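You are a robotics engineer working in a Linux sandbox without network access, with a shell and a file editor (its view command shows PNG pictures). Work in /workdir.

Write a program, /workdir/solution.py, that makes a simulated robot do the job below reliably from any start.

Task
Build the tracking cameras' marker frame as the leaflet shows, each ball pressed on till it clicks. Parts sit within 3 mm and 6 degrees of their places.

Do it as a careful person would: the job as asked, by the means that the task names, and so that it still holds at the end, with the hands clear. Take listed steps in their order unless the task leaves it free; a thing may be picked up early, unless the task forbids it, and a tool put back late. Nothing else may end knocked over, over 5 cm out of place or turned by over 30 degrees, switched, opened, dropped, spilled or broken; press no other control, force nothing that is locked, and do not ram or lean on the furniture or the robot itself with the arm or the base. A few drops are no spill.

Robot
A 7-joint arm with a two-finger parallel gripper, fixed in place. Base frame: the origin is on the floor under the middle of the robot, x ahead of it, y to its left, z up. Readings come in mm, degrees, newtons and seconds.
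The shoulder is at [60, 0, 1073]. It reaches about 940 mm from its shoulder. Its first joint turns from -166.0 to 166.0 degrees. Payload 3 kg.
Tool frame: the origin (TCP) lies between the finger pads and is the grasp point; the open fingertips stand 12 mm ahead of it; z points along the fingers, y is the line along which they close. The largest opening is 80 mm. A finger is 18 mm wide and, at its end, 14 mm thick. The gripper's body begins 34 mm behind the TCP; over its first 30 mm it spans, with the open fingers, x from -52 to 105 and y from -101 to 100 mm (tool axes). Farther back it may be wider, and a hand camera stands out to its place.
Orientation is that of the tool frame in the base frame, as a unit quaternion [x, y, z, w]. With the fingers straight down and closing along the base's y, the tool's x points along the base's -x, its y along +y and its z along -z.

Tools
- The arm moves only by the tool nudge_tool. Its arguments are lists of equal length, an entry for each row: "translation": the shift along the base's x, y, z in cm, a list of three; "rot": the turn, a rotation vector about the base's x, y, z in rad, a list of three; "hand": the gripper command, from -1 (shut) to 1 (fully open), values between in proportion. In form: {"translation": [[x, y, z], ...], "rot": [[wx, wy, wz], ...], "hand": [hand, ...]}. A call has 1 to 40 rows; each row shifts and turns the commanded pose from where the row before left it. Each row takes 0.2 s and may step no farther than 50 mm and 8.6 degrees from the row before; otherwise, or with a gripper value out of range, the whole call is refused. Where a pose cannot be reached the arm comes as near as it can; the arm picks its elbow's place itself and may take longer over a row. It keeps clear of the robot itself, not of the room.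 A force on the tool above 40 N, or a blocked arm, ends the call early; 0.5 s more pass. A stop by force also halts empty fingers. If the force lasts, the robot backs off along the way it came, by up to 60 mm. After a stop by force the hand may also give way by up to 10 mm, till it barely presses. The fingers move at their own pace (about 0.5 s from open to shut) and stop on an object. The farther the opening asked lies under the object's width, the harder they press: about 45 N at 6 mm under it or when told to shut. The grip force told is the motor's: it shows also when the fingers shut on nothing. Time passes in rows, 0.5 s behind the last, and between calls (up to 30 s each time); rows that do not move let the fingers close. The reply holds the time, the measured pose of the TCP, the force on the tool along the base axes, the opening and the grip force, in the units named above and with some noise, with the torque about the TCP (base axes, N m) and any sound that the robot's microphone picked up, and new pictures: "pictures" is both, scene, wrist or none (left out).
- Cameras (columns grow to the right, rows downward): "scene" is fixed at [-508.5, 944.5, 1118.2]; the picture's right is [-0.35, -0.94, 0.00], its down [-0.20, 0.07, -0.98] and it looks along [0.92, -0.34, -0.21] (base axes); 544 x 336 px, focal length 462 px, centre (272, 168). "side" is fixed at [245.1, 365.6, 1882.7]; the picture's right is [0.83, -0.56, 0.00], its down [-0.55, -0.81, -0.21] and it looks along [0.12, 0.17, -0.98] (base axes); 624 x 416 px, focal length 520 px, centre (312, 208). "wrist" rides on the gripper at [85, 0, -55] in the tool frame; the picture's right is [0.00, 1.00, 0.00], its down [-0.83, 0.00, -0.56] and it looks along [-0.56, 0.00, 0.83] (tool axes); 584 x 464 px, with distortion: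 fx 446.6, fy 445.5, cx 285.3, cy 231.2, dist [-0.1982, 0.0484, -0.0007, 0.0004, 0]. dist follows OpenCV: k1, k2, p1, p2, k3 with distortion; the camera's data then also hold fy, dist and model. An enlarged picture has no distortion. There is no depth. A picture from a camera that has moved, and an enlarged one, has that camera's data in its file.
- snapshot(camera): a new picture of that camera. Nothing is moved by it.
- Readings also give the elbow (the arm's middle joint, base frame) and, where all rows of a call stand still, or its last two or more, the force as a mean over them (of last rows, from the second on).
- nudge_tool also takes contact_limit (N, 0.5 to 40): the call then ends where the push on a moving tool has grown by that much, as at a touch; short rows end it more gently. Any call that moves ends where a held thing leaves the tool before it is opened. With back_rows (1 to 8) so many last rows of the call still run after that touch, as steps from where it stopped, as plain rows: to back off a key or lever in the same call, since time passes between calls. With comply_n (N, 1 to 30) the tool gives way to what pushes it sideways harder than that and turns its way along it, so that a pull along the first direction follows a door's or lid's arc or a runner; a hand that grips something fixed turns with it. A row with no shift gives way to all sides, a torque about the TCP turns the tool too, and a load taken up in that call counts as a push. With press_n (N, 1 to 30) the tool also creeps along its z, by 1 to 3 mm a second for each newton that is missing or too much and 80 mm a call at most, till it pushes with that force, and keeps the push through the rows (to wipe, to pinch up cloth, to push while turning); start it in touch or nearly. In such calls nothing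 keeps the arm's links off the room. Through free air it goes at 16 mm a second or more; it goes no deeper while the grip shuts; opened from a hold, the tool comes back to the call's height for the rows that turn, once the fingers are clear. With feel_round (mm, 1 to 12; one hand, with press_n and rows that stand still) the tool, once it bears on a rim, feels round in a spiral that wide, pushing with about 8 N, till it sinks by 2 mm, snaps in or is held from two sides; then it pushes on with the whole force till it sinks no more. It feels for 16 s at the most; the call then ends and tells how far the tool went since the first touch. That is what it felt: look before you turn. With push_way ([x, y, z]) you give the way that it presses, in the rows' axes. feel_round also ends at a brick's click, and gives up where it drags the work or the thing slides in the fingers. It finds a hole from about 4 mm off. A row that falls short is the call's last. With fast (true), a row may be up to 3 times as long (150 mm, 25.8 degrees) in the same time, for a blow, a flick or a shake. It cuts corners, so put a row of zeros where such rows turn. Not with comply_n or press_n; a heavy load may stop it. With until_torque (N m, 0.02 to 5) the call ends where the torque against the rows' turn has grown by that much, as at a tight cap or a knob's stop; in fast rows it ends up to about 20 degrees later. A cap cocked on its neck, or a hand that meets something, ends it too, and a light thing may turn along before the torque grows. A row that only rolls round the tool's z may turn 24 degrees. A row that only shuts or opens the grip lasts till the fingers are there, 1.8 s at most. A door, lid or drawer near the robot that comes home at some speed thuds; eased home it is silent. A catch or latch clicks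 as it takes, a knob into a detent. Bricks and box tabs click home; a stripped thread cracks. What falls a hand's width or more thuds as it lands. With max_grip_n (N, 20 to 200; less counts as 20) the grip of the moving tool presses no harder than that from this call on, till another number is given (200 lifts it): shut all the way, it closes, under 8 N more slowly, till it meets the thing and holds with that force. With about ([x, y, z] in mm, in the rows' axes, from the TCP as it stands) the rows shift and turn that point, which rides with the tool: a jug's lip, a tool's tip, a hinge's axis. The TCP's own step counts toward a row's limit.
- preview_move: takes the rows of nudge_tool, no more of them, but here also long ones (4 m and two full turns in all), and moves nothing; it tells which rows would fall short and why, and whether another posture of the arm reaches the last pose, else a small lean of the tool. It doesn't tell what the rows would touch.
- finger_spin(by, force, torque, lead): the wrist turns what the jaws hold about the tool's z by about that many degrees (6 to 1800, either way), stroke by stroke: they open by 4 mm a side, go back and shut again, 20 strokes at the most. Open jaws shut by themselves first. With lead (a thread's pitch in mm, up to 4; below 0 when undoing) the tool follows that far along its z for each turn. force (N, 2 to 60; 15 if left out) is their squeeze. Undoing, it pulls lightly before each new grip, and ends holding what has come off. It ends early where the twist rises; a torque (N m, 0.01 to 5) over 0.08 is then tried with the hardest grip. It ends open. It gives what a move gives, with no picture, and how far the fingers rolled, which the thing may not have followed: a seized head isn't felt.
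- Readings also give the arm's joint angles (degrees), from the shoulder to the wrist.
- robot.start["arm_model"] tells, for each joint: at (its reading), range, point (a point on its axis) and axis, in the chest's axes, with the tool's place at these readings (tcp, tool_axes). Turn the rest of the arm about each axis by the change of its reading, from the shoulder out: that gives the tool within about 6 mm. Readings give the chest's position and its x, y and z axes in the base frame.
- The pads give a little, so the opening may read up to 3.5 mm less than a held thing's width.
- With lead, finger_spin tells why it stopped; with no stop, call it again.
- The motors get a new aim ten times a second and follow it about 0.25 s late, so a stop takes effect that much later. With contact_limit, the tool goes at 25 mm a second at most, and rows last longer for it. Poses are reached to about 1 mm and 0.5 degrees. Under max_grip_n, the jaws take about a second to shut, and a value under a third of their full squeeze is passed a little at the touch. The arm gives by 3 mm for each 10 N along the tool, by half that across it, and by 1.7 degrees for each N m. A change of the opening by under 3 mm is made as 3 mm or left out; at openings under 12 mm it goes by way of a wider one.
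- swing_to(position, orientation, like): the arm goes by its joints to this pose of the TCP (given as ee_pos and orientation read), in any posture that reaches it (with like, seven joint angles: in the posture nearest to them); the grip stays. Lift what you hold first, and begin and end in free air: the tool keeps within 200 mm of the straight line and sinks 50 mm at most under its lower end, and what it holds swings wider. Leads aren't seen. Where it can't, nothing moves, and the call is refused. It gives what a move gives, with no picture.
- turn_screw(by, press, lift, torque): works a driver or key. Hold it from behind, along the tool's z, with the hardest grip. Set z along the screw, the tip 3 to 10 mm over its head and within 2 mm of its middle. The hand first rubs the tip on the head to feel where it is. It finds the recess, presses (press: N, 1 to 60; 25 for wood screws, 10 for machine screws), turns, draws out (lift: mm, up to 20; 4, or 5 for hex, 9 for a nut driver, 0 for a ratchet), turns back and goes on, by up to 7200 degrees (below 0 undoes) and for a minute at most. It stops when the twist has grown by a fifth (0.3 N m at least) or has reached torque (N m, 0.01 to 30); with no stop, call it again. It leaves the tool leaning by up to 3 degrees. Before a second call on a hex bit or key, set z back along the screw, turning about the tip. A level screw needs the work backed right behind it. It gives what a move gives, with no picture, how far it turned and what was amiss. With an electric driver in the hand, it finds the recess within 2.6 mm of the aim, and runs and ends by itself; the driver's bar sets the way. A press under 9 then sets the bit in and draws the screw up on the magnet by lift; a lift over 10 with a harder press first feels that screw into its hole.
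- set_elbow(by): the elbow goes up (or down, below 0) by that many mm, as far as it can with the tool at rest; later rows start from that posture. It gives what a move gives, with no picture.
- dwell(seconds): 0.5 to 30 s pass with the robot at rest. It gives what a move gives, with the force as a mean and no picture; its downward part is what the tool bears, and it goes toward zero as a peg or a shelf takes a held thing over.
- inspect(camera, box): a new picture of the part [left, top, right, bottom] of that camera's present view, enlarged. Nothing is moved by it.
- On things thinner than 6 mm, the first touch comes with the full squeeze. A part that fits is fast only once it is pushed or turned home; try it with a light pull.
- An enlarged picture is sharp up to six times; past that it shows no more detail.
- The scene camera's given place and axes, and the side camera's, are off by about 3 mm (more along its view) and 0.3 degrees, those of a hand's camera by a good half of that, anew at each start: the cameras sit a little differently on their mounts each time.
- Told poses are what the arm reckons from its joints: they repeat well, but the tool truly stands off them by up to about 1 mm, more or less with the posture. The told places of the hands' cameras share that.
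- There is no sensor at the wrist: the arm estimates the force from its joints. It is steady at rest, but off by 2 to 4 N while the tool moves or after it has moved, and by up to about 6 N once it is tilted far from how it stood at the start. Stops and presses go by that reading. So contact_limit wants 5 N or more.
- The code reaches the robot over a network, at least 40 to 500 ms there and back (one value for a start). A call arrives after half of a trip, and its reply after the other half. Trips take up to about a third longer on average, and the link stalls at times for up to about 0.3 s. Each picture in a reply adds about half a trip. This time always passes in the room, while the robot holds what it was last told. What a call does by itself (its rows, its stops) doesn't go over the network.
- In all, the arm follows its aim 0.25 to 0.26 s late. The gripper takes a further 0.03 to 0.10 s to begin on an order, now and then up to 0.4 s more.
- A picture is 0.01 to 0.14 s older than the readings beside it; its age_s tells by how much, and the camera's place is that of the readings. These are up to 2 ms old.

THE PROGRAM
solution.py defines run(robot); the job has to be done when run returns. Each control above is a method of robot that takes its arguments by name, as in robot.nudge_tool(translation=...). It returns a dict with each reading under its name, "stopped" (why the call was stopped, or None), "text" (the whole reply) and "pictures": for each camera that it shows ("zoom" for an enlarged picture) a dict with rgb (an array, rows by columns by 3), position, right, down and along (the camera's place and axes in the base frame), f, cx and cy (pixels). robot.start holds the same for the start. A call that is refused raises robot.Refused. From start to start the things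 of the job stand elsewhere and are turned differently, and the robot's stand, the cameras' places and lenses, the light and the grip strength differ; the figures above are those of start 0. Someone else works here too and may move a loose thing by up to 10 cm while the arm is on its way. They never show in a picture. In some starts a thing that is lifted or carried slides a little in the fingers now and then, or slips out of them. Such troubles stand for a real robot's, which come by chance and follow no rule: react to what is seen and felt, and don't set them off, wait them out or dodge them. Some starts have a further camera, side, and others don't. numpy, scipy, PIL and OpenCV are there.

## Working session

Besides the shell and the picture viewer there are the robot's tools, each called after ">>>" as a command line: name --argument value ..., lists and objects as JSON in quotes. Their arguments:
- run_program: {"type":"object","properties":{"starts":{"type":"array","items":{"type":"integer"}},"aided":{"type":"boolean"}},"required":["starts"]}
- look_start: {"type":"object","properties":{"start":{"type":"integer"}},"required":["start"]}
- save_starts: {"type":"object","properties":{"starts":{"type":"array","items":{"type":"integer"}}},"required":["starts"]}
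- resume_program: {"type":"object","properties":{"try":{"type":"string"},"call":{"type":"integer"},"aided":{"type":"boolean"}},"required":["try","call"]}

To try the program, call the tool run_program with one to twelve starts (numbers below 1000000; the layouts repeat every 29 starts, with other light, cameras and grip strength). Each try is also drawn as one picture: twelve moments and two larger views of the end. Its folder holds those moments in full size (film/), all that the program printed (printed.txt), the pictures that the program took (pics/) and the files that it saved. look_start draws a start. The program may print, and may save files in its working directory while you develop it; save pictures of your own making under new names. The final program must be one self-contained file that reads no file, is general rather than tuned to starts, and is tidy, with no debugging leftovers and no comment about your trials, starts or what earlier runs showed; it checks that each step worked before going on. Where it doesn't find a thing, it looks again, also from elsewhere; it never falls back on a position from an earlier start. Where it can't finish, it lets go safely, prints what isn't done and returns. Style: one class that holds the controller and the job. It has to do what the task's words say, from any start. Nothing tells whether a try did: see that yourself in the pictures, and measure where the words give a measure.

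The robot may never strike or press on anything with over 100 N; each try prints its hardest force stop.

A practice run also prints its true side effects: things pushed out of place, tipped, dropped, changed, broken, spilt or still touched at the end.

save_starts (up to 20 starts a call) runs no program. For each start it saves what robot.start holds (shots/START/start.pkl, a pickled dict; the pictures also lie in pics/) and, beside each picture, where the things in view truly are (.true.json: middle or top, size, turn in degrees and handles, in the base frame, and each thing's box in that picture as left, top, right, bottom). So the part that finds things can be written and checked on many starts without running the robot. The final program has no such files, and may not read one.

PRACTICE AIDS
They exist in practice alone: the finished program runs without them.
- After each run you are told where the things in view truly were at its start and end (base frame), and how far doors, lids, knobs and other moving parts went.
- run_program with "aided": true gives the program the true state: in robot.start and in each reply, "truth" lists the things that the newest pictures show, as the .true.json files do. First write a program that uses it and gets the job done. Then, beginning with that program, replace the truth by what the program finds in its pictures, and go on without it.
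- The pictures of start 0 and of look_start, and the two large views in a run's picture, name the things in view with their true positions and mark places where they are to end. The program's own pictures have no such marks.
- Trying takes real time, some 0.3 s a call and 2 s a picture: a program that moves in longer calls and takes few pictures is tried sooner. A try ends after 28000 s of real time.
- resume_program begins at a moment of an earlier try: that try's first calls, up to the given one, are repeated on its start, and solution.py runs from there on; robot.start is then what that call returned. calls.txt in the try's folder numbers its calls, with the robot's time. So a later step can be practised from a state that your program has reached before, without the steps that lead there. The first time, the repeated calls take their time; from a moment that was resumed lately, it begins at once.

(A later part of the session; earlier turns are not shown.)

```bash
cd /workdir; sed -n 1,470p src/f_job.py
```

```text
class FrameBuilder:
    """Finds the parts with the hand camera, plans each move round them and builds the frame."""

    def __init__(self, robot):
        self.robot = robot
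        start = robot.start
        self.model, self.chest = start["arm_model"], np.array(start["chest position"])
        self.shoulder = self.chest + self.model["point"][0]
        self.held = self.grip = self.first_grip = None
        self.parts, self.built, self.astray, self.snapped = {}, set(), set(), set()
        self.read(start)
        self.tool = self.aim = tool_poses(np.array([self.model["at"]]), self.model, self.chest)[0]
        self.lens = np.linalg.inv(self.tool) @ camera_pose(start["pictures"]["wrist"])
        self.bearing = self.bearing_of(self.tool[:3, 3])
        self.opening = 80.0
        self.mount = np.eye(4)
        self.white = self.table = self.ground = None
        self.surveys = 0
        self.surveyed = self.calibrated = self.sited = False

    # Moving

    def read(self, reply):
        self.reply = reply
        self.tool = make_pose(reply["ee_pos"], Rotation.from_quat(reply["orientation"]).as_rotvec(degrees=True))
        self.joints = np.array(reply["joint angles"])
        self.width = reply["grip_width"]
        if "snap" in str(reply.get("heard")):
            self.snapped.add(self.held)

    def bearing_of(self, point):
        x, y = (point - self.shoulder)[:2]
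        return np.degrees(np.arctan2(y, x))

    def follow(self, way, **options):
        """Moves through some poses, a row for each, and tells whether nothing ended the move early."""
        legs = list(zip([self.aim, *way], way))
        self.read(self.robot.nudge_tool(
            translation=[((b - a)[:3, 3] / 10).tolist() for a, b in legs],
            rot=[np.radians(turn_between(a, b)).tolist() for a, b in legs],
            hand=[self.opening / 40 - 1] * len(legs), pictures="none", **options))
        arrived = not self.reply["stopped"] and "out of reach" not in self.reply["text"]
        self.aim = way[-1] if arrived else self.tool
        self.check_hold()
        return arrived

    def move(self, target, step=40.0, **options):
        return self.follow(between(self.aim, target, step), **options)

    def rise(self, height, step=40.0):
        return self.move(shifted(self.aim, height * UP), step)

    def set_opening(self, opening):
        if opening != self.opening:
            self.opening = opening
            self.read(self.robot.nudge_tool(translation=[[0, 0, 0]] * 3, rot=[[0, 0, 0]] * 3,
                                            hand=[opening / 40 - 1] * 3, pictures="none"))

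    def check_hold(self):
        if self.held and self.width < KINDS[kind_of(self.held)].width - 7:
            name, self.held = self.held, None
            del self.parts[name]
            self.astray.add(name)
            raise RuntimeError(f"the {name} has left the fingers")

    def bodies(self, tools):
        """The frames and boxes of the hand and of what it holds."""
        hand = [(tools, hand_boxes(self.width))]
        return hand + [(tools @ self.grip, BOUNDS[self.held][None])] if self.held else hand

    def are_free(self, tools):
        """At which of these poses the hand and what it holds stay well clear of everything."""
        free = np.ones(len(tools), bool)
        for body in self.bodies(tools) if self.table is not None else ():
            free &= lowest(*body) > self.table + CLEARANCE - 2
            for name, points in clouds_of(self.parts, self.held).items():
                free &= gaps(*body, points) > MARGINS.get(name, 3) + 8
        return free

    def joint_way(self, joints, count):
        return tool_poses(np.linspace(self.joints, joints, count), self.model, self.chest)

    def travel(self, target):
        """Swings to a pose by the lowest free way, rising before and sinking after as needed."""
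        for _ in range(12):
            ends = np.array([shifted(target, lift * UP) for lift in
                             np.arange(0, max(self.aim[2, 3] - target[2, 3], 0) + 70, 22)])
            for end, joints, strain in zip(ends, *postures(ends, self.shoulder)):
                if np.isfinite(strain) and self.are_free(self.joint_way(joints, 40)).all():
                    if not (self.swing(end, joints) and (end[2, 3] == target[2, 3] or self.move(target))):
                        raise RuntimeError("the hand was stopped on its way")
                    return
            if not self.rise(25):
                self.move(shifted(self.aim, -30 * heading(self.bearing_of(self.aim[:3, 3]))))
        raise RuntimeError("there is no free way for the hand")

    def swing(self, target, joints):
        """Goes by the joints, or along the same way in rows where that is refused; tells whether it arrived."""
        try:
            self.read(self.robot.swing_to(position=target[:3, 3].tolist(), like=joints.tolist(),
                                          orientation=Rotation.from_matrix(target[:3, :3]).as_quat().tolist()))
        except self.robot.Refused:
            return self.follow_corners([*self.joint_way(joints, 20)[1:-1], target], 40)
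        self.aim = self.tool if self.reply["stopped"] else target
        self.check_hold()
        return not self.reply["stopped"]

    def follow_corners(self, corners, step):
        way = [pose for a, b in zip([self.aim, *corners], corners) for pose in between(a, b, step)]
        return all(self.follow(way[k:k + 40]) for k in range(0, len(way), 40))

    def carry(self, target):
        """Takes the held part to a pose of the tool: gently, low, and round things rather than over them."""
        joints, strain = postures(target, self.shoulder)
        shift = (target - self.aim)[:3, 3]
        line = self.joint_way(joints[0], int(max(np.linalg.norm(shift) / 14, np.abs(joints - self.joints).max() / 7)) + 3)
        line[0], line[-1] = self.aim, target
        line[:, :3, 3] = np.linspace(self.aim[:3, 3], target[:3, 3], len(line))
        line[:, 2, 3] += self.table + CLEARANCE - np.min([lowest(*body) for body in self.bodies(line)], 0)
        bow = np.outer(np.sin(np.linspace(0, np.pi, len(line))), np.cross(UP, shift))
        cost, way = min((self.route(line, bow * bulge) for bulge in (0, -0.15, 0.15, -0.3, 0.3, -0.5, 0.5)),
                        key=lambda route: route[0])
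        for end, pose in ((0, self.aim), (-1, target)):
            way[end, 2, 3] = max(way[end, 2, 3], pose[2, 3])
        if np.isfinite(cost + strain[0]):
            self.follow_corners(way, 18)
        self.travel(target)

    def route(self, line, detour):
        """The cost and the poses of a way beside a line, raised where something stands in it."""
        way, rises, blocked = line.copy(), np.zeros(len(line)), np.ones(len(line), bool)
        way[:, :3, 3] += detour
        while blocked.any() and rises.max() < 220:
            blocked[blocked] = ~self.are_free(way[blocked])
            rises[blocked] += 12
            way[blocked, 2, 3] += 12
        way[:, 2, 3] += maximum_filter1d(rises, 3) - rises
        room = lookup(self.ground, (way @ self.grip)[:, :3, 3])
        steps = np.linalg.norm(np.gradient(way[:, :2, 3], axis=0), axis=1)
        cost = steps @ (1 + rises / 20 + 3 * np.maximum(1 - room / 90, 0) ** 2)
        return cost if not blocked.any() and np.isfinite(postures(way, self.shoulder)[1]).all() else np.inf, way

    def sink(self, distance, give, step=1.2):
        """Lowers the tool by a distance, or till it lags so far behind its aim; tells how far it went."""
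        top, lag = self.tool[2, 3], self.tool[2, 3] - self.aim[2, 3]
        while top - self.tool[2, 3] < distance and self.tool[2, 3] - self.aim[2, 3] - lag < give:
            if not self.rise(-step):
                break
        return top - self.tool[2, 3]

    def unload(self):
        self.rise(max(self.tool[2, 3] - self.aim[2, 3] - 0.5, 0.0), step=4)

    # Seeing

    def snap(self):
        picture = self.robot.snapshot(camera="wrist")["pictures"]["wrist"]
        self.tool = camera_pose(picture) @ np.linalg.inv(self.lens)
        if self.held:
            self.parts[self.held] = self.tool @ self.grip
        return picture, self.tool, self.width

    def look(self):
        return make_view(*self.snap(), self.white, self.mount)

    def others(self, name):
        return {other: pose for other, pose in self.parts.items() if other != name}

    def match(self, name, pose, view, reach):
        """A part's pose near the expected one, and the share of its outline that the view bears out."""
        turn = play_of(name, pose)
        for span in (reach, 7) if reach > 12 else (reach,):
            pose = search(name, pose, [view], self.others(name), span, turn)
        return fit(name, pose, [view], self.others(name), (3, 3, 0.3, 0, 0, turn), span / 3)[:2]

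    def locate(self, name, views):
        """Measures a part from near: its height from all the views, its place from the last."""
        others, turn = self.others(name), 0 if is_round(name) else 1
        views, reaches = (views[-1:], (3, 10, 30)) if is_lying(self.parts[name]) else (views, (3, 10))
        pose, support = max((self.match(name, self.parts[name], views[-1], reach)
                             for reach in (reaches if len(views) == 1 else reaches[:1])), key=lambda found: found[1])
        if len(views) > 1:
            pose = fit(name, pose, [views[0], views[-1]], others, (2, 2, 2, 0, 0, turn), 1.2)[0]
            pose, support, _ = fit(name, pose, views[-1:], others, (0.3, 0.3, 0, 0, 0, 0.3 * turn), 1.0)
        if support < 0.4 or abs((pose - self.parts[name])[2, 3]) > 3.5:
            self.astray.add(name)
            raise RuntimeError(f"the {name} is not where it was")
        self.parts[name] = pose

    def best_match(self, name, poses, views, fallen=False):
        """Of some likely poses of a part, the one that the views bear out best, or None."""
        best, best_score, others = None, 0.0, self.others(name)
        for pose in poses:
            sizes = [outline_size(view, name, pose, others) for view in views]
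            pose, support = self.match(name, pose, views[np.argmax(sizes)], 9)
            if max(sizes) < 8 or name in POST_LENGTH and not shows_colour(views[np.argmax(sizes)], name, pose):
                continue
            score = support - 0.45
            if fallen:
                turn = play_of(name, pose)
                pose, support, _ = fit(name, pose, views, others, (2, 2, 1 + turn, 0, 2 * turn, turn), 3)
                score = (support - 0.45) * sum(outline_size(view, name, pose, others) for view in views)
            middle = middle_of(name, pose)[None]
            if score > best_score and all(gaps(other[None], BOUNDS[n][None], middle)[0] for n, other in others.items()):
                best, best_score = pose, score
        return best

    def usual_poses(self, name, views, classes):
        poses = [] if name in BALLS else guesses(name, resting(name, self.table), views, classes)
        if is_round(name) and "holder" in self.parts:
            holder = self.parts["holder"]
            poses = [pose for pose in poses if gaps(holder[None], BOUNDS["holder"][None], pose[None, :3, 3])[0] > 5]
            poses += [holder @ make_pose(slot) for slot in HOLDER_SLOTS[kind_of(name)]]
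        return poses

    def find_fallen(self, name, views, classes):
        """Looks for a part in all the ways that it may have come to rest."""
        seats = [self.parts[base] @ SEATS[name] for base in {BASES[name]} & self.parts.keys()]
        if name in BALLS:
            pose = find_ball(views, self.table, self.ground, self.others(name))
            return self.best_match(name, seats, views) if pose is None else pose
        poses = self.usual_poses(name, views, classes)
        if name in POST_LENGTH:
            seats += poses + guesses(name, resting(name, self.table + HOLDER_HEIGHT), views, classes)
            poses = guesses(name, resting(name, self.table, LYING[name]), views, classes)
        return self.best_match(name, seats + [lean for flat in poses for lean in leanings(name, flat)], views, True)

    def find(self, name, known, views, classes):
        """A part's pose: where it was, else where such parts stand, else wherever it may have fallen."""
        astray = name in self.astray and name in BASES
        pose = self.find_fallen(name, views, classes) if astray else None
        if pose is None and name in known:
            pose = self.best_match(name, [known[name]], views)
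        if pose is None and not astray:
            pose = self.best_match(name, self.usual_poses(name, views, classes), views)
        if pose is None and not astray and name in BASES:
            self.astray.add(name)
            pose = self.find_fallen(name, views, classes)
        return right_way_round(views, name, pose) if pose is not None and name in ARM_LENGTH else pose

    def make_out_ball(self, name, views):
        """A ball's pose from near views. One on its side may roll on, so it is followed from view to view."""
        known, others = self.parts[name], self.others(name)
        spot = middle_of(name, known) * FLAT + floor_under(name, known) * UP
        standing = search(name, search(name, make_pose(spot), views, others, 24, 0), views, others, 6, 0)
        found = [(0.0, standing)] + [(0.0, level(spot, yaw) @ resting(name, 0, tilt))
                                     for tilt, yaw in lattice(BALL_TILTS, range(0, 360, 40))]
        for view, reach in zip(views[-2:], (40, 12)):
            matches = [self.match(name, pose, view, reach if is_lying(pose) else 3) for _, pose in found]
            found = sorted(((score + support - 4 * misprint(view, name, pose), pose)
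                            for (score, _), (pose, support) in zip(found, matches)), key=lambda item: -item[0])[:6]
        return found[0][1] if found[0][0] > 0.7 else None

    def examine(self, name):
        """Looks closely, from two sides and from above, at how a part lies that has gone astray."""
        self.set_opening(80.0)
        views = self.look_round(middle_of(name, self.parts[name]), 200, (10, 10, 33))
        if len(views) < 2:
            raise RuntimeError(f"the {name} is out of reach")
        pose = (self.make_out_ball(name, views) if name in BALLS
                else self.find_fallen(name, views, [classify(view.image) for view in views]))
        if pose is None:
            del self.parts[name]
            raise RuntimeError(f"the {name} cannot be made out")
        self.parts[name] = pose
        self.astray.discard(name)

    def survey(self):
        """Looks over the table from high up, from other places each time, and finds all the parts."""
        radius, tilt = ((520, 12), (560, 18), (470, 8))[self.surveys % 3]
        self.surveys += 1
        self.set_opening(80.0)
        bearings = np.linspace(max(self.bearing - 75, -95), min(self.bearing + 75, 95), 8)
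        if self.bearing_of(self.tool[:3, 3]) > bearings.mean():
            bearings = bearings[::-1]
        shots = []
        for bearing in bearings:
            self.travel(hand_pose(self.shoulder + radius * heading(bearing) + 225 * UP, bearing + 180, tilt))
            shots.append(self.snap())
        self.white = table_colour([shot[0] for shot in shots])
        self.interpret([make_view(*shot, self.white, self.mount) for shot in shots])

    def interpret(self, views):
        if not self.calibrated:
            self.table = find_table_height(views)
        leaflet = find_leaflet(views, self.table)
        if leaflet is not None:
            self.parts["leaflet"] = leaflet
        elif "leaflet" not in self.parts:
            raise RuntimeError("the leaflet is not in sight")
        views = [without(view, corners_of("leaflet", self.parts["leaflet"]), 3) for view in views]
        classes = [classify(view.image) for view in views]
        known, self.parts = self.parts, {"leaflet": self.parts["leaflet"]}
        for name in sorted(("holder", "block", *BASES), key=lambda name: name in BALLS and name in self.astray):
            if name in self.built and BASES[name] in self.parts:
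                pose = self.parts[BASES[name]] @ SEATS[name]
                if name in self.astray and self.best_match(name, [pose], views) is None:
                    self.built.remove(name)
            if name not in self.built or BASES[name] not in self.parts:
                pose = self.find(name, known, views, classes)
            if pose is not None:
                self.parts[name] = pose
        missing = [name for name in MODELS if name not in self.parts]
        if missing:
            raise RuntimeError("not in sight: " + ", ".join(missing))
        self.ground = find_ground(views, self.table, self.parts)
        self.surveyed, self.sited = True, False

    def look_round(self, spot, distance, tilts):
        """Views of a spot, one for each tilt of the hand, from sides as far apart as can be reached."""
        views, seen = [], []
        inward = -heading(self.bearing_of(spot))
        for tilt in tilts:
            tools = np.array([hand_pose((0, 0, 0), yaw, tilt) for yaw in range(0, 360, 15)])
            tools[:, :3, 3] = spot - (tools @ self.lens @ [0, 0, distance, 1])[:, :3]
            tools = np.concatenate([shifted(tools, pull * inward) for pull in (0, 30, 60)])
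            pulls = np.repeat([0, 1, 2], len(tools) // 3)
            apart = [sum(np.linalg.norm(turn_between(tool, other)) ** 0.5 for other in seen) for tool in tools]
            merits = np.where((postures(tools, self.shoulder)[1] < 1.2) & self.are_free(tools), apart - 4 * pulls, -np.inf)
            if np.isfinite(merits.max()):
                seen.append(tools[np.argmax(merits)])
                self.travel(seen[-1])
                views.append(self.look())
        return views

    def calibrate(self):
        """Finds the camera's true place on the hand, and the table's height, from views round the block."""
        views = self.look_round(middle_of("block", self.parts["block"]), 250, (30, 0) * 3)
        self.locate("block", views[-1:])
        pose, support, mount = fit("block", self.parts["block"], views, self.others("block"), (5, 5, 8, 0, 0, 3),
                                   reach=6, camera_slack=(1, 1, 1, 0.1, 0.1, 0.1))
        if len(views) < 3 or support < 0.3:
            raise RuntimeError("the views of the block disagree")
        self.parts = {name: shifted(part, (pose[2, 3] - self.table) * UP) for name, part in self.parts.items()}
        self.parts["block"], self.table, self.mount = pose, pose[2, 3], self.mount @ mount
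        self.calibrated, self.surveyed = True, False

    # Planning

    def is_loose(self, name):
        return name in BASES and name not in self.built

    def rooms(self, frames, boxes, clouds):
        """For each thing and each way (a row of frames), the room that the boxes leave beyond its margin."""
        return {name: gaps(frames.reshape(-1, 4, 4), boxes, points).reshape(frames.shape[:2]).min(1)
                - MARGINS.get(name, 3) for name, points in clouds.items()}

    def crowding(self, frames, boxes, clouds):
        cost = np.zeros(len(frames))
        for name, room in self.rooms(frames, boxes, clouds).items():
            cost += np.where(room < 0, BLOCKED if self.is_loose(name) else np.inf, 0.6 * np.maximum(1 - room / 18, 0) ** 2)
        return cost

    def effort(self, ways, opening, clouds, swivels=SWIVELS):
        """The cost of each way (a row of tool poses) for the arm and the hand."""
        boxes, tools = hand_boxes(opening), ways.reshape(-1, 4, 4)
        joints, strain = postures(tools, self.shoulder, swivels)
        strain[lowest(tools, boxes) < self.table + 0.5] = np.inf
        cost = strain.reshape(ways.shape[:2]).max(1)
        cost[(np.abs(np.diff(joints.reshape(*ways.shape[:2], 7), axis=1)) > 90).any((1, 2))] = np.inf
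        possible = np.isfinite(cost)
        cost[possible] += self.crowding(ways[possible], boxes, clouds)
        wrists = (tools @ levels(-joints[:, 4:] * UP, 0)).reshape(ways.shape)
        possible = np.isfinite(cost)
        cost[possible] += self.crowding(wrists[possible], WRIST_LINK, clouds)
        return cost

    def efforts(self, name, poses, grips, clouds):
        ways = (poses[:, None] @ grips).reshape(-1, 1, 4, 4)
        return self.effort(ways, opening_for(name, poses[0]), clouds).reshape(len(poses), -1)

    def plan(self, name, parts, goals, goal_costs, anyhow=False):
        """The cheapest way to take a part and to set it down at one of the goals."""
        clouds, starts = clouds_of(parts, name), spun(name, parts[name])
        grips, costs = grips_of(name, parts[name], anyhow)
        takes = self.efforts(name, starts, grips, clouds)
        best = np.argsort(costs + takes.min(0))[:40]
        grips, costs, takes = grips[best], costs[best], takes[:, best]
        puts = self.efforts(name, goals, grips, clouds) + goal_costs[:, None]
        twists = (3 - np.einsum("sij,gij->sg", starts[:, :3, :3], goals[:, :3, :3])) / 8
        costs = costs + takes[:, None] + puts + twists[..., None]
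        start, goal, grip = np.unravel_index(np.argmin(costs), costs.shape)
        return Plan(costs.min(), grips[grip], np.array([starts[start], goals[goal]]))

    def plan_fitting(self, name, parts):
        goals = spun(name, parts[BASES[name]] @ SEATS[name])
        outward = (goals[0] - parts["block"])[:3, 3] * FLAT
        against_arm = np.maximum(goals[:, :3, 0] @ outward / (np.linalg.norm(outward) + 10) - 0.4, 0)
        crowding = self.crowding(goals[:1, None], BOUNDS[name][None], clouds_of(parts, name, BASES[name]))
        return self.plan(name, parts, goals, crowding + 4 * against_arm * is_round(name))

    def outlook(self, site):
        """The cost of building the frame with the block at a site."""
        parts, cost = {**self.parts, "block": site}, 0.0
        for name, base in BASES.items():
            step = self.plan_fitting(name, parts).cost
            if np.isinf(step) and name in ARM_LENGTH:
                step = BLOCKED + self.plan_drag(name, parts).cost
            cost += min(step, 4 * BLOCKED)
            parts[name] = parts[base] @ SEATS[name]
        return cost

    def places(self, name, reach, turns, outline):
        """Level poses round a part at which an outline lies on the table, with their costs."""
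        pose = self.parts[name]
        steps = np.arange(-reach, reach + 1, 20)
        moves = lattice(steps, steps, turns)
        poses = levels(moves + [*pose[:2, 3], yaw_of(pose)], self.table)
        points = place_all(poses, outline)
        room = lookup(self.ground, points).min(1)
        radii = np.linalg.norm((points - self.shoulder) * FLAT, axis=2)
        costs = (np.linalg.norm(moves[:, :2], axis=1) / 300 + np.abs(moves[:, 2]) / 240
                 + 3 * np.maximum(1 - room / 30, 0) ** 2 + (np.maximum(radii.max(1) - 720, 0) / 70) ** 2
                 + (np.maximum(380 - radii.min(1), 0) / 50) ** 2)
        best = np.argsort(np.where(room > 3, costs, np.inf))[:min((room > 3).sum(), 1500)]
        return poses[best], costs[best]

    def glance(self, sites):
        """A quick guess at the cost of building the frame at each site."""
        frame, gone, costs = completed({"block": np.eye(4)}), ["block"], np.zeros(len(sites))
        for name in ARM_LENGTH:
            gone.append(name)
            clouds = clouds_of(self.parts, *gone)
            costs += self.efforts(name, sites @ frame[name], grips_of(name)[0][[5, 7]], clouds).min(1)
            costs += self.crowding(sites[:, None] @ frame[name], BOUNDS[name][None], clouds)
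        for name in POST_LENGTH:
            apart = np.linalg.norm((sites @ frame[name] - self.parts["holder"])[:, :2, 3], axis=1)
            costs += 2 * np.maximum(1 - apart / 220, 0)
        return costs

    def plan_slides(self, sites):
        """For each site, the cheapest way to slide the block there."""
        block, clouds = self.parts["block"], clouds_of(self.parts, "block")
        ways = np.array([slide_way(block, site, 9) for site in sites])
        grips, costs = grips_of("block")
        costs = costs + np.stack([self.effort(ways @ grip, opening_for("block", block), clouds, SWIVELS[:1]) for grip in grips], 1)
        costs += 1 + self.crowding(ways[:, 1:], BOUNDS["block"][None], clouds)[:, None]
        room = lookup(self.ground, place_all(ways[:, 1:], footprint("block")))
        costs += 2 * BLOCKED * (room < 2).mean(2).max(1)[:, None]
        costs[np.abs(sites - block)[:, :2].max((1, 2)) < 1e-3] = 0
        return [Plan(cost.min(), grips[cost.argmin()], way) for cost, way in zip(costs, ways)]

    def plan_site(self):
        """The slide that brings the block to where the frame is built most easily."""
        frame = completed({"block": np.eye(4)})
        outline = np.vstack([place(frame[name], footprint(name)) for name in ("block", *ARM_LENGTH)])
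        sites, costs = self.places("block", 300, np.arange(-180, 180, 15), outline)
        glances = self.glance(sites)
        best = np.argsort(costs + glances)[:300]
        slides = [slide._replace(cost=slide.cost + cost) for slide, cost in zip(self.plan_slides(sites[best]), costs[best])]
        shortlist = np.argsort([slide.cost for slide in slides] + glances[best])[:10]
        return min((slides[k]._replace(cost=slides[k].cost + self.outlook(slides[k].way[-1])) for k in shortlist),
                   key=lambda plan: plan.cost)

    def plan_parking(self, name, needed, tilt=0.0):
        """How to set a part down, standing or tilted, well away from the needed points and from all else."""
        rest, clouds, lying = resting(name, 0, tilt), clouds_of(self.parts, name), tilt > 0
        corners, righting = corners_of(name, rest), is_lying(self.parts[name]) and not lying
        spots, costs = self.places(name, 240 if is_round(name) else 360, np.arange(-180, 180, 20) if play_of(name, rest) else [0],
                                   place(rest, CLOUDS[name]) if lying else footprint(name))
        padded = np.array([corners.min(0), corners.max(0)]) + np.outer((-1, 1), FLAT) * (25 if is_round(name) else 12)
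        costs += self.crowding(spots[:, None], padded[None], {**clouds, "needed": needed})
        best = np.argsort(costs)[:600 if lying else 60]
        spots, costs = spots[best] @ rest, costs[best]
        if righting:
            tops = np.array([self.parts["holder"] @ make_pose(spot) for spot in HOLDER_SPOTS])
            crowding = self.crowding(tops[:, None], BOUNDS[name][None], clouds_of(self.parts, name, "holder"))
            spots, costs = np.concatenate([spots, tops]), np.concatenate([costs, crowding + (name not in BALLS)])
```

```bash
cd /workdir; sed -n 470,1000p src/f_job.py
```

```text
            spots, costs = np.concatenate([spots, tops]), np.concatenate([costs, crowding + (name not in BALLS)])
        costs += self.efforts(name, spots, grips_of(name, rest)[0][:2 if lying else None], clouds).min(1).clip(0, BLOCKED)
        best = np.argsort(costs)[:len(costs) if righting else 40 if lying else 8]
        goals = np.array([spun(name, spot) for spot in spots[best]])
        return self.plan(name, self.parts, goals.reshape(-1, 4, 4), np.repeat(costs[best], goals.shape[1]), not righting)

    def plan_drag(self, name, parts):
        """How to draw an arm nearer, or a lying post along its axis, with the shut fingers on its back."""
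        pose, clouds = parts[name], clouds_of(parts, name)
        outward = (middle_of(name, pose) - self.shoulder) * FLAT
        bearing = self.bearing_of(middle_of(name, pose))
        if name in ARM_LENGTH:
            swerves = np.linspace(-60, 60, 5)
            shifts = -np.clip(np.linalg.norm(outward) - 760, 40, 80) * heading(bearing + swerves)
            costs = (swerves / 50) ** 2
        else:
            shifts = np.outer((-45, 45, -80, 80, -120, 120), heading(yaw_of(pose)))
            costs = np.linalg.norm(shifts, axis=1) / 100
        ways = np.array([[shifted(pose, shift * t) for t in np.linspace(0, 1, 4)] for shift in shifts])
        costs += self.crowding(ways[:, 1:], BOUNDS[name][None] + [[4], [-4]], clouds)
        costs += 2 * BLOCKED * (lookup(self.ground, place_all(ways[:, -1], CLOUDS[name])) < 2).mean(1)
        if is_lying(pose):
            costs += self.efforts(name, ways[:, -1], grips_of(name, pose, True)[0], clouds).min(1).clip(0, BLOCKED)
        grips, grip_costs = presses_of(name, pose, bearing)
        costs = costs[:, None] + grip_costs + [self.effort(way @ grips[:, None], 0, clouds) for way in ways]
        way, grip = np.unravel_index(np.argmin(costs), costs.shape)
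        return Plan(costs.min(), grips[grip], ways[way])

    def blockers(self, name, plan, opening):
        clouds = clouds_of(self.parts, name)
        hand = self.rooms((plan.way @ plan.grip)[None], hand_boxes(opening), clouds)
        part = self.rooms(plan.way[None, 1:], BOUNDS[name][None], clouds)
        return [other for other in clouds if self.is_loose(other) and min(hand[other], part[other]) < 0]

    # Handling

    def approach(self, name, plan, opening):
        """Brings the hand over a part and measures the part; gives the view."""
        self.parts[name] = plan.way[0]
        self.set_opening(opening)
        self.travel(shifted(plan.way[0] @ plan.grip, 80 * UP))
        view = self.look()
        self.locate(name, [view])
        if name in ARM_LENGTH:
            self.parts[name] = right_way_round([view], name, self.parts[name])
            if self.parts[name][:3, 0] @ plan.way[0][:3, 0] < 0:
                raise RuntimeError(f"the {name} lies the other way round")
        return view

    def take(self, name, plan):
        first = self.approach(name, plan, opening_for(name, plan.way[0]))
        if not self.move(self.parts[name] @ plan.grip, step=8, contact_limit=9):
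            raise RuntimeError(f"the fingers did not get down to the {name}")
        self.locate(name, [first, self.look()])
        miss = (self.parts[name] @ plan.grip - self.tool)[:3, 3]
        if np.linalg.norm(miss) > 0.6:
            self.move(shifted(self.aim, miss))
        grip = np.linalg.inv(self.tool) @ self.parts[name]
        self.set_opening(0.0)
        if not -3.5 < self.width - KINDS[kind_of(name)].width < (9 if is_lying(self.parts[name]) else 3.5):
            raise RuntimeError(f"the fingers did not close on the {name}")
        self.held, self.grip, self.first_grip = name, grip, grip

    def lift(self):
        if not (self.rise(22, step=5) and self.rise(15)):
            raise RuntimeError(f"the {self.held} did not come up")

    def release(self):
        name, self.held = self.held, None
        self.parts[name] = self.tool @ self.grip
        self.set_opening(opening_for(name, self.parts[name]))
        self.rise(20, step=8)
        self.rise(55)

    def measure_grip(self, view):
        """Measures how the held part lies between the fingers, where it may have slid down or tipped."""
        name, others, kind = self.held, self.others(self.held), KINDS[kind_of(self.held)]
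        expected = self.tool @ self.grip
        if outline_size(view, name, expected, others) < (12 if name in POST_LENGTH else 25):
            return
        pivot = make_pose(self.tool[:3, 3]) @ shifted(expected, -expected[:3, 3])
        pose, support, _ = fit(name, expected, [view], others, kind.firm, 1.5, pivot)
        trusted = abs((np.linalg.inv(expected) @ pose)[0, 3]) < 2
        merit = (support - 0.4) * outline_size(view, name, pose, others) * (1.12 if trusted else 1)
        starts = [(expected, 0.0)] + [
            (pivot @ make_pose(-slide * UP, (roll, pitch, 0)) @ np.linalg.inv(pivot) @ self.tool @ self.first_grip,
             np.hypot(roll, pitch)) for slide, roll, pitch in kind.slips]
        for start, tipping in starts if support < 0.93 or not trusted else ():
            slid, share, _ = fit(name, start, [view], others, kind.loose, 2.5, pivot)
            rival = (share - 0.4) * outline_size(view, name, slid, others) * (1 - tipping / 200)
            if rival > merit:
                pose, merit = slid, rival
        if merit <= 0:
            raise RuntimeError(f"the {name} cannot be seen between the fingers")
        if name in POST_LENGTH and (self.tool @ self.first_grip - pose)[2, 3] > 9:
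            # A post that hangs by the fingertips may have tipped; its top, between them, tells by how much.
            whole = view._replace(valid=np.ones_like(view.valid))
            pose = fit(name, pose, [whole], others, (0.5, 1, 5, 0.3, 4, 0), 5, pivot)[0]
        self.parts[name], self.grip = pose, np.linalg.inv(self.tool) @ pose

    def steer(self, goal):
        """Moves so that the held part comes to a pose."""
        if not self.move(goal @ np.linalg.inv(self.tool @ self.grip) @ self.aim, step=15):
            raise RuntimeError(f"the {self.held} was stopped on its way")

    def trim(self, goal):
        """The arm settles in small jerks, so it is rocked a little till the held part rests on its aim."""
        for count in range(14):
            spot = (self.tool @ self.grip)[:3, 3]
            miss = goal[:3, 3] - spot
            if np.linalg.norm(miss * (1, 1, 0.2)) < 0.22:
                break
            gain = 1.0 if np.linalg.norm(miss * FLAT) > 0.8 else np.array([0.4, 0.4, 1.0])
            self.move(make_pose(spot + gain * miss, 0.1 * heading(137 * count)) @ shifted(self.aim, -spot), step=6)

    def height_over(self, goal):
        return (self.tool @ self.grip - goal)[2, 3]

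    def insert(self, name, plan):
        """Lines the held part up by sight and feels it into its seat, trying beside the aim after a miss."""
        base, depth = BASES[name], KINDS[kind_of(name)].depth
        seat = np.linalg.inv(self.parts[base]) @ plan.way[-1]
        self.carry(shifted(plan.way[-1], (depth + 55) * UP) @ np.linalg.inv(self.grip))
        views = []

        def aim():
            views.append(self.look())
            self.measure_grip(views[-1])
            self.locate(base, views)
            return self.parts[base] @ seat

        for gap in (25, 10):
            self.steer(shifted(aim(), (depth + gap) * UP))
        for offset in OFFSETS:
            goal = aim() @ make_pose((*offset, 0))
            self.trim(shifted(goal, (depth + 2) * UP))
            if self.sink(6, give=1.6) > 4 and self.press_home(goal):
                self.unload()
                return self.release()
            self.unload()
            self.rise(max(depth + 10 - self.height_over(goal), 0), step=6)
        raise RuntimeError(f"the {name} does not go into the {base}")

    def press_home(self, goal):
        if self.held not in BALLS:
            self.sink(self.height_over(goal) + 3, give=2.5, step=2)
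            return self.height_over(goal) < 3
        self.snapped.discard(self.held)
        for _ in range(16):
            if self.held in self.snapped or self.reply["contact_force"][2] > 30 or not self.rise(-1.2):
                break
        return self.held in self.snapped

    def is_seated(self, name):
        seat = self.parts[BASES[name]] @ SEATS[name]
        return np.linalg.norm(middle_of(name, self.parts[name]) - middle_of(name, seat)) < 3

    def confirm(self, name):
        """Makes sure by sight that a part that was let go sits in its seat."""
        self.locate(name, [self.look()])
        if not self.is_seated(name):
            self.astray.add(name)
            raise RuntimeError(f"the {name} has not stayed in its seat")
        self.parts[name] = self.parts[BASES[name]] @ SEATS[name]
        self.built.add(name)

    def set_down(self, spot):
        self.carry(shifted(spot, 30 * UP) @ np.linalg.inv(self.grip))
        self.measure_grip(self.look())
        self.steer(shifted(spot, 6 * UP))
        self.sink(12, give=1.2)
        self.unload()
        if is_lying(spot):
            self.astray.add(self.held)
        self.release()

    def slide_block(self, plan):
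        self.take("block", plan)
        way = slide_way(self.parts["block"], plan.way[-1], 40)
        arrived = self.follow(way @ np.linalg.inv(way[0]) @ self.aim, contact_limit=25)
        self.release()
        self.locate("block", [self.look()])
        miss = corners_of("block", self.parts["block"]) - corners_of("block", way[-1])
        self.sited = arrived and np.abs(miss).max() < 6

    def drag(self, name, plan):
        self.approach(name, plan, 0.0)
        if not self.move(shifted(self.parts[name] @ plan.grip, 5 * UP), step=8, contact_limit=9):
            raise RuntimeError(f"the fingers did not get down to the {name}")
        self.sink(12, give=1.8)
        self.move(shifted(self.aim, (plan.way[-1] - plan.way[0])[:3, 3]), step=4, contact_limit=15)
        self.rise(60)
        self.set_opening(80.0)
        self.parts[name] = shifted(self.parts[name], 0.7 * (plan.way[-1] - plan.way[0])[:3, 3])
        self.astray |= {name} & POST_LENGTH.keys()
        self.surveyed = False

    # The job

    def needed_for(self, name, plan):
        """Points that a plan, and the frame that is to come, need free."""
        site = plan.way[-1] if name == "block" else self.parts["block"]
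        return np.vstack([swept(plan.way @ plan.grip, hand_boxes(opening_for(name, plan.way[0]))), swept(plan.way, BOUNDS[name][None]),
                          *clouds_of(completed({"block": site})).values()])

    def park(self, name, plan):
        self.take(name, plan)
        self.lift()
        self.set_down(plan.way[-1])

    def move_aside(self, name, needed):
        """Parks a part out of the way, standing rather than as it lies, or else drags it."""
        if name in self.astray:
            self.examine(name)
        lying, opening = is_lying(self.parts[name]), opening_for(name, self.parts[name])
        options = [(self.plan_parking(name, needed), 0, opening, self.park)]
        for turn in (45, 0)[:int(lying) + int(tilt_of(self.parts[name]) > 110)]:
            tilt = max(LYING[name], tilt_of(self.parts[name]) - turn)
            options.append((self.plan_parking(name, needed, tilt), 3 * BLOCKED - turn / 10, opening, self.park))
        if name in ARM_LENGTH or name in POST_LENGTH and lying:
            options.append((self.plan_drag(name, self.parts), 4 * BLOCKED if lying else BLOCKED / 2, 0, self.drag))
        for plan, _, opening, action in sorted(options, key=lambda option: option[0].cost + option[1]):
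            if np.isfinite(plan.cost) and not self.blockers(name, plan, opening):
                return action(name, plan)
        raise RuntimeError(f"the {name} cannot be reached")

    def make_way(self, name, plan):
        """Moves aside a loose part that is in a plan's way; tells whether there was one."""
        blockers = self.blockers(name, plan, opening_for(name, plan.way[0]))
        if blockers:
            self.move_aside(blockers[0], self.needed_for(name, plan))
        return bool(blockers)

    def site_block(self):
        plan = self.plan_site()
        if np.isinf(plan.cost):
            raise RuntimeError("there is no place for the frame")
        for name in ARM_LENGTH:
            if np.isinf(self.efforts(name, self.parts[name][None], grips_of(name, anyhow=True)[0], {}).min()):
                now, later = (self.plan_drag(name, {**self.parts, "block": block}) for block in plan.way[[0, -1]])
                if now.cost < min(later.cost, BLOCKED):
                    return self.drag(name, now)
        if np.allclose(plan.way[0], plan.way[-1], atol=1e-3):
            self.sited = True
        elif not self.make_way("block", plan):
            self.slide_block(plan)

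    def advance(self, name):
        """Fits a part, or first stands it up, or brings nearer what could not be taken, or clears the way."""
        frame, parts = completed({"block": self.parts["block"]}), dict(self.parts)
        if name in self.astray:
            self.examine(name)
            parts[name] = self.parts[name]
            if self.is_seated(name) and (name not in BALLS or name in self.snapped):
                return self.confirm(name)
        for part in self.left_to_do()[:2 if name == "red arm" else 1]:
            if is_lying(parts[part]) or np.isinf(self.plan_fitting(part, parts).cost):
                return self.move_aside(part, np.vstack([*clouds_of(frame).values()]))
            parts[part] = frame[part]
        plan = self.plan_fitting(name, self.parts)
        if not self.make_way(name, plan):
            self.take(name, plan)
            self.lift()
            self.insert(name, plan)
            self.confirm(name)

    def back_off(self):
        """Sets down what the hand holds and lifts the open hand clear."""
        if self.held in BASES:
            self.astray.add(self.held)
            try:
                self.unload()
                self.lift()
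                self.parts[self.held] = self.tool @ self.grip
                around = place(self.parts["block"], lattice(range(-100, 201, 20), range(-100, 201, 20), [10]))
                plan = self.plan_parking(self.held, around, LYING[self.held] if is_lying(self.parts[self.held]) else 0)
                self.set_down(plan.way[-1])
            except RuntimeError as trouble:
                print(f"Setback: {trouble}.")
        if self.held in BASES:
            self.sink(250, give=2.5, step=2)
            self.unload()
        if self.held:
            self.release()
        elif self.tool[2, 3] < self.shoulder[2] - 50:
            self.set_opening(min(max(self.opening, self.width + 15), 80.0))
            self.rise(60)

    def left_to_do(self):
        return [name for name in BASES if name not in self.built]

    def build(self):
        setbacks = 0
        for _ in range(120):
            try:
                if not self.surveyed:
                    self.survey()
                elif not self.calibrated:
                    self.calibrate()
                elif not (self.sited or self.built):
                    self.site_block()
                elif self.left_to_do():
                    self.advance(self.left_to_do()[0])
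                else:
                    break
            except RuntimeError as trouble:
                print(f"Setback: {trouble}.")
                self.surveyed, setbacks = False, setbacks + 1
                self.back_off()
                if setbacks > 15:
                    break
        if self.tool[2, 3] < self.shoulder[2]:
            self.rise(80)
        print("Not fitted: " + ", ".join(self.left_to_do()) + "." if self.left_to_do() else "The frame is built.")


def run(robot):
    FrameBuilder(robot).build()
```

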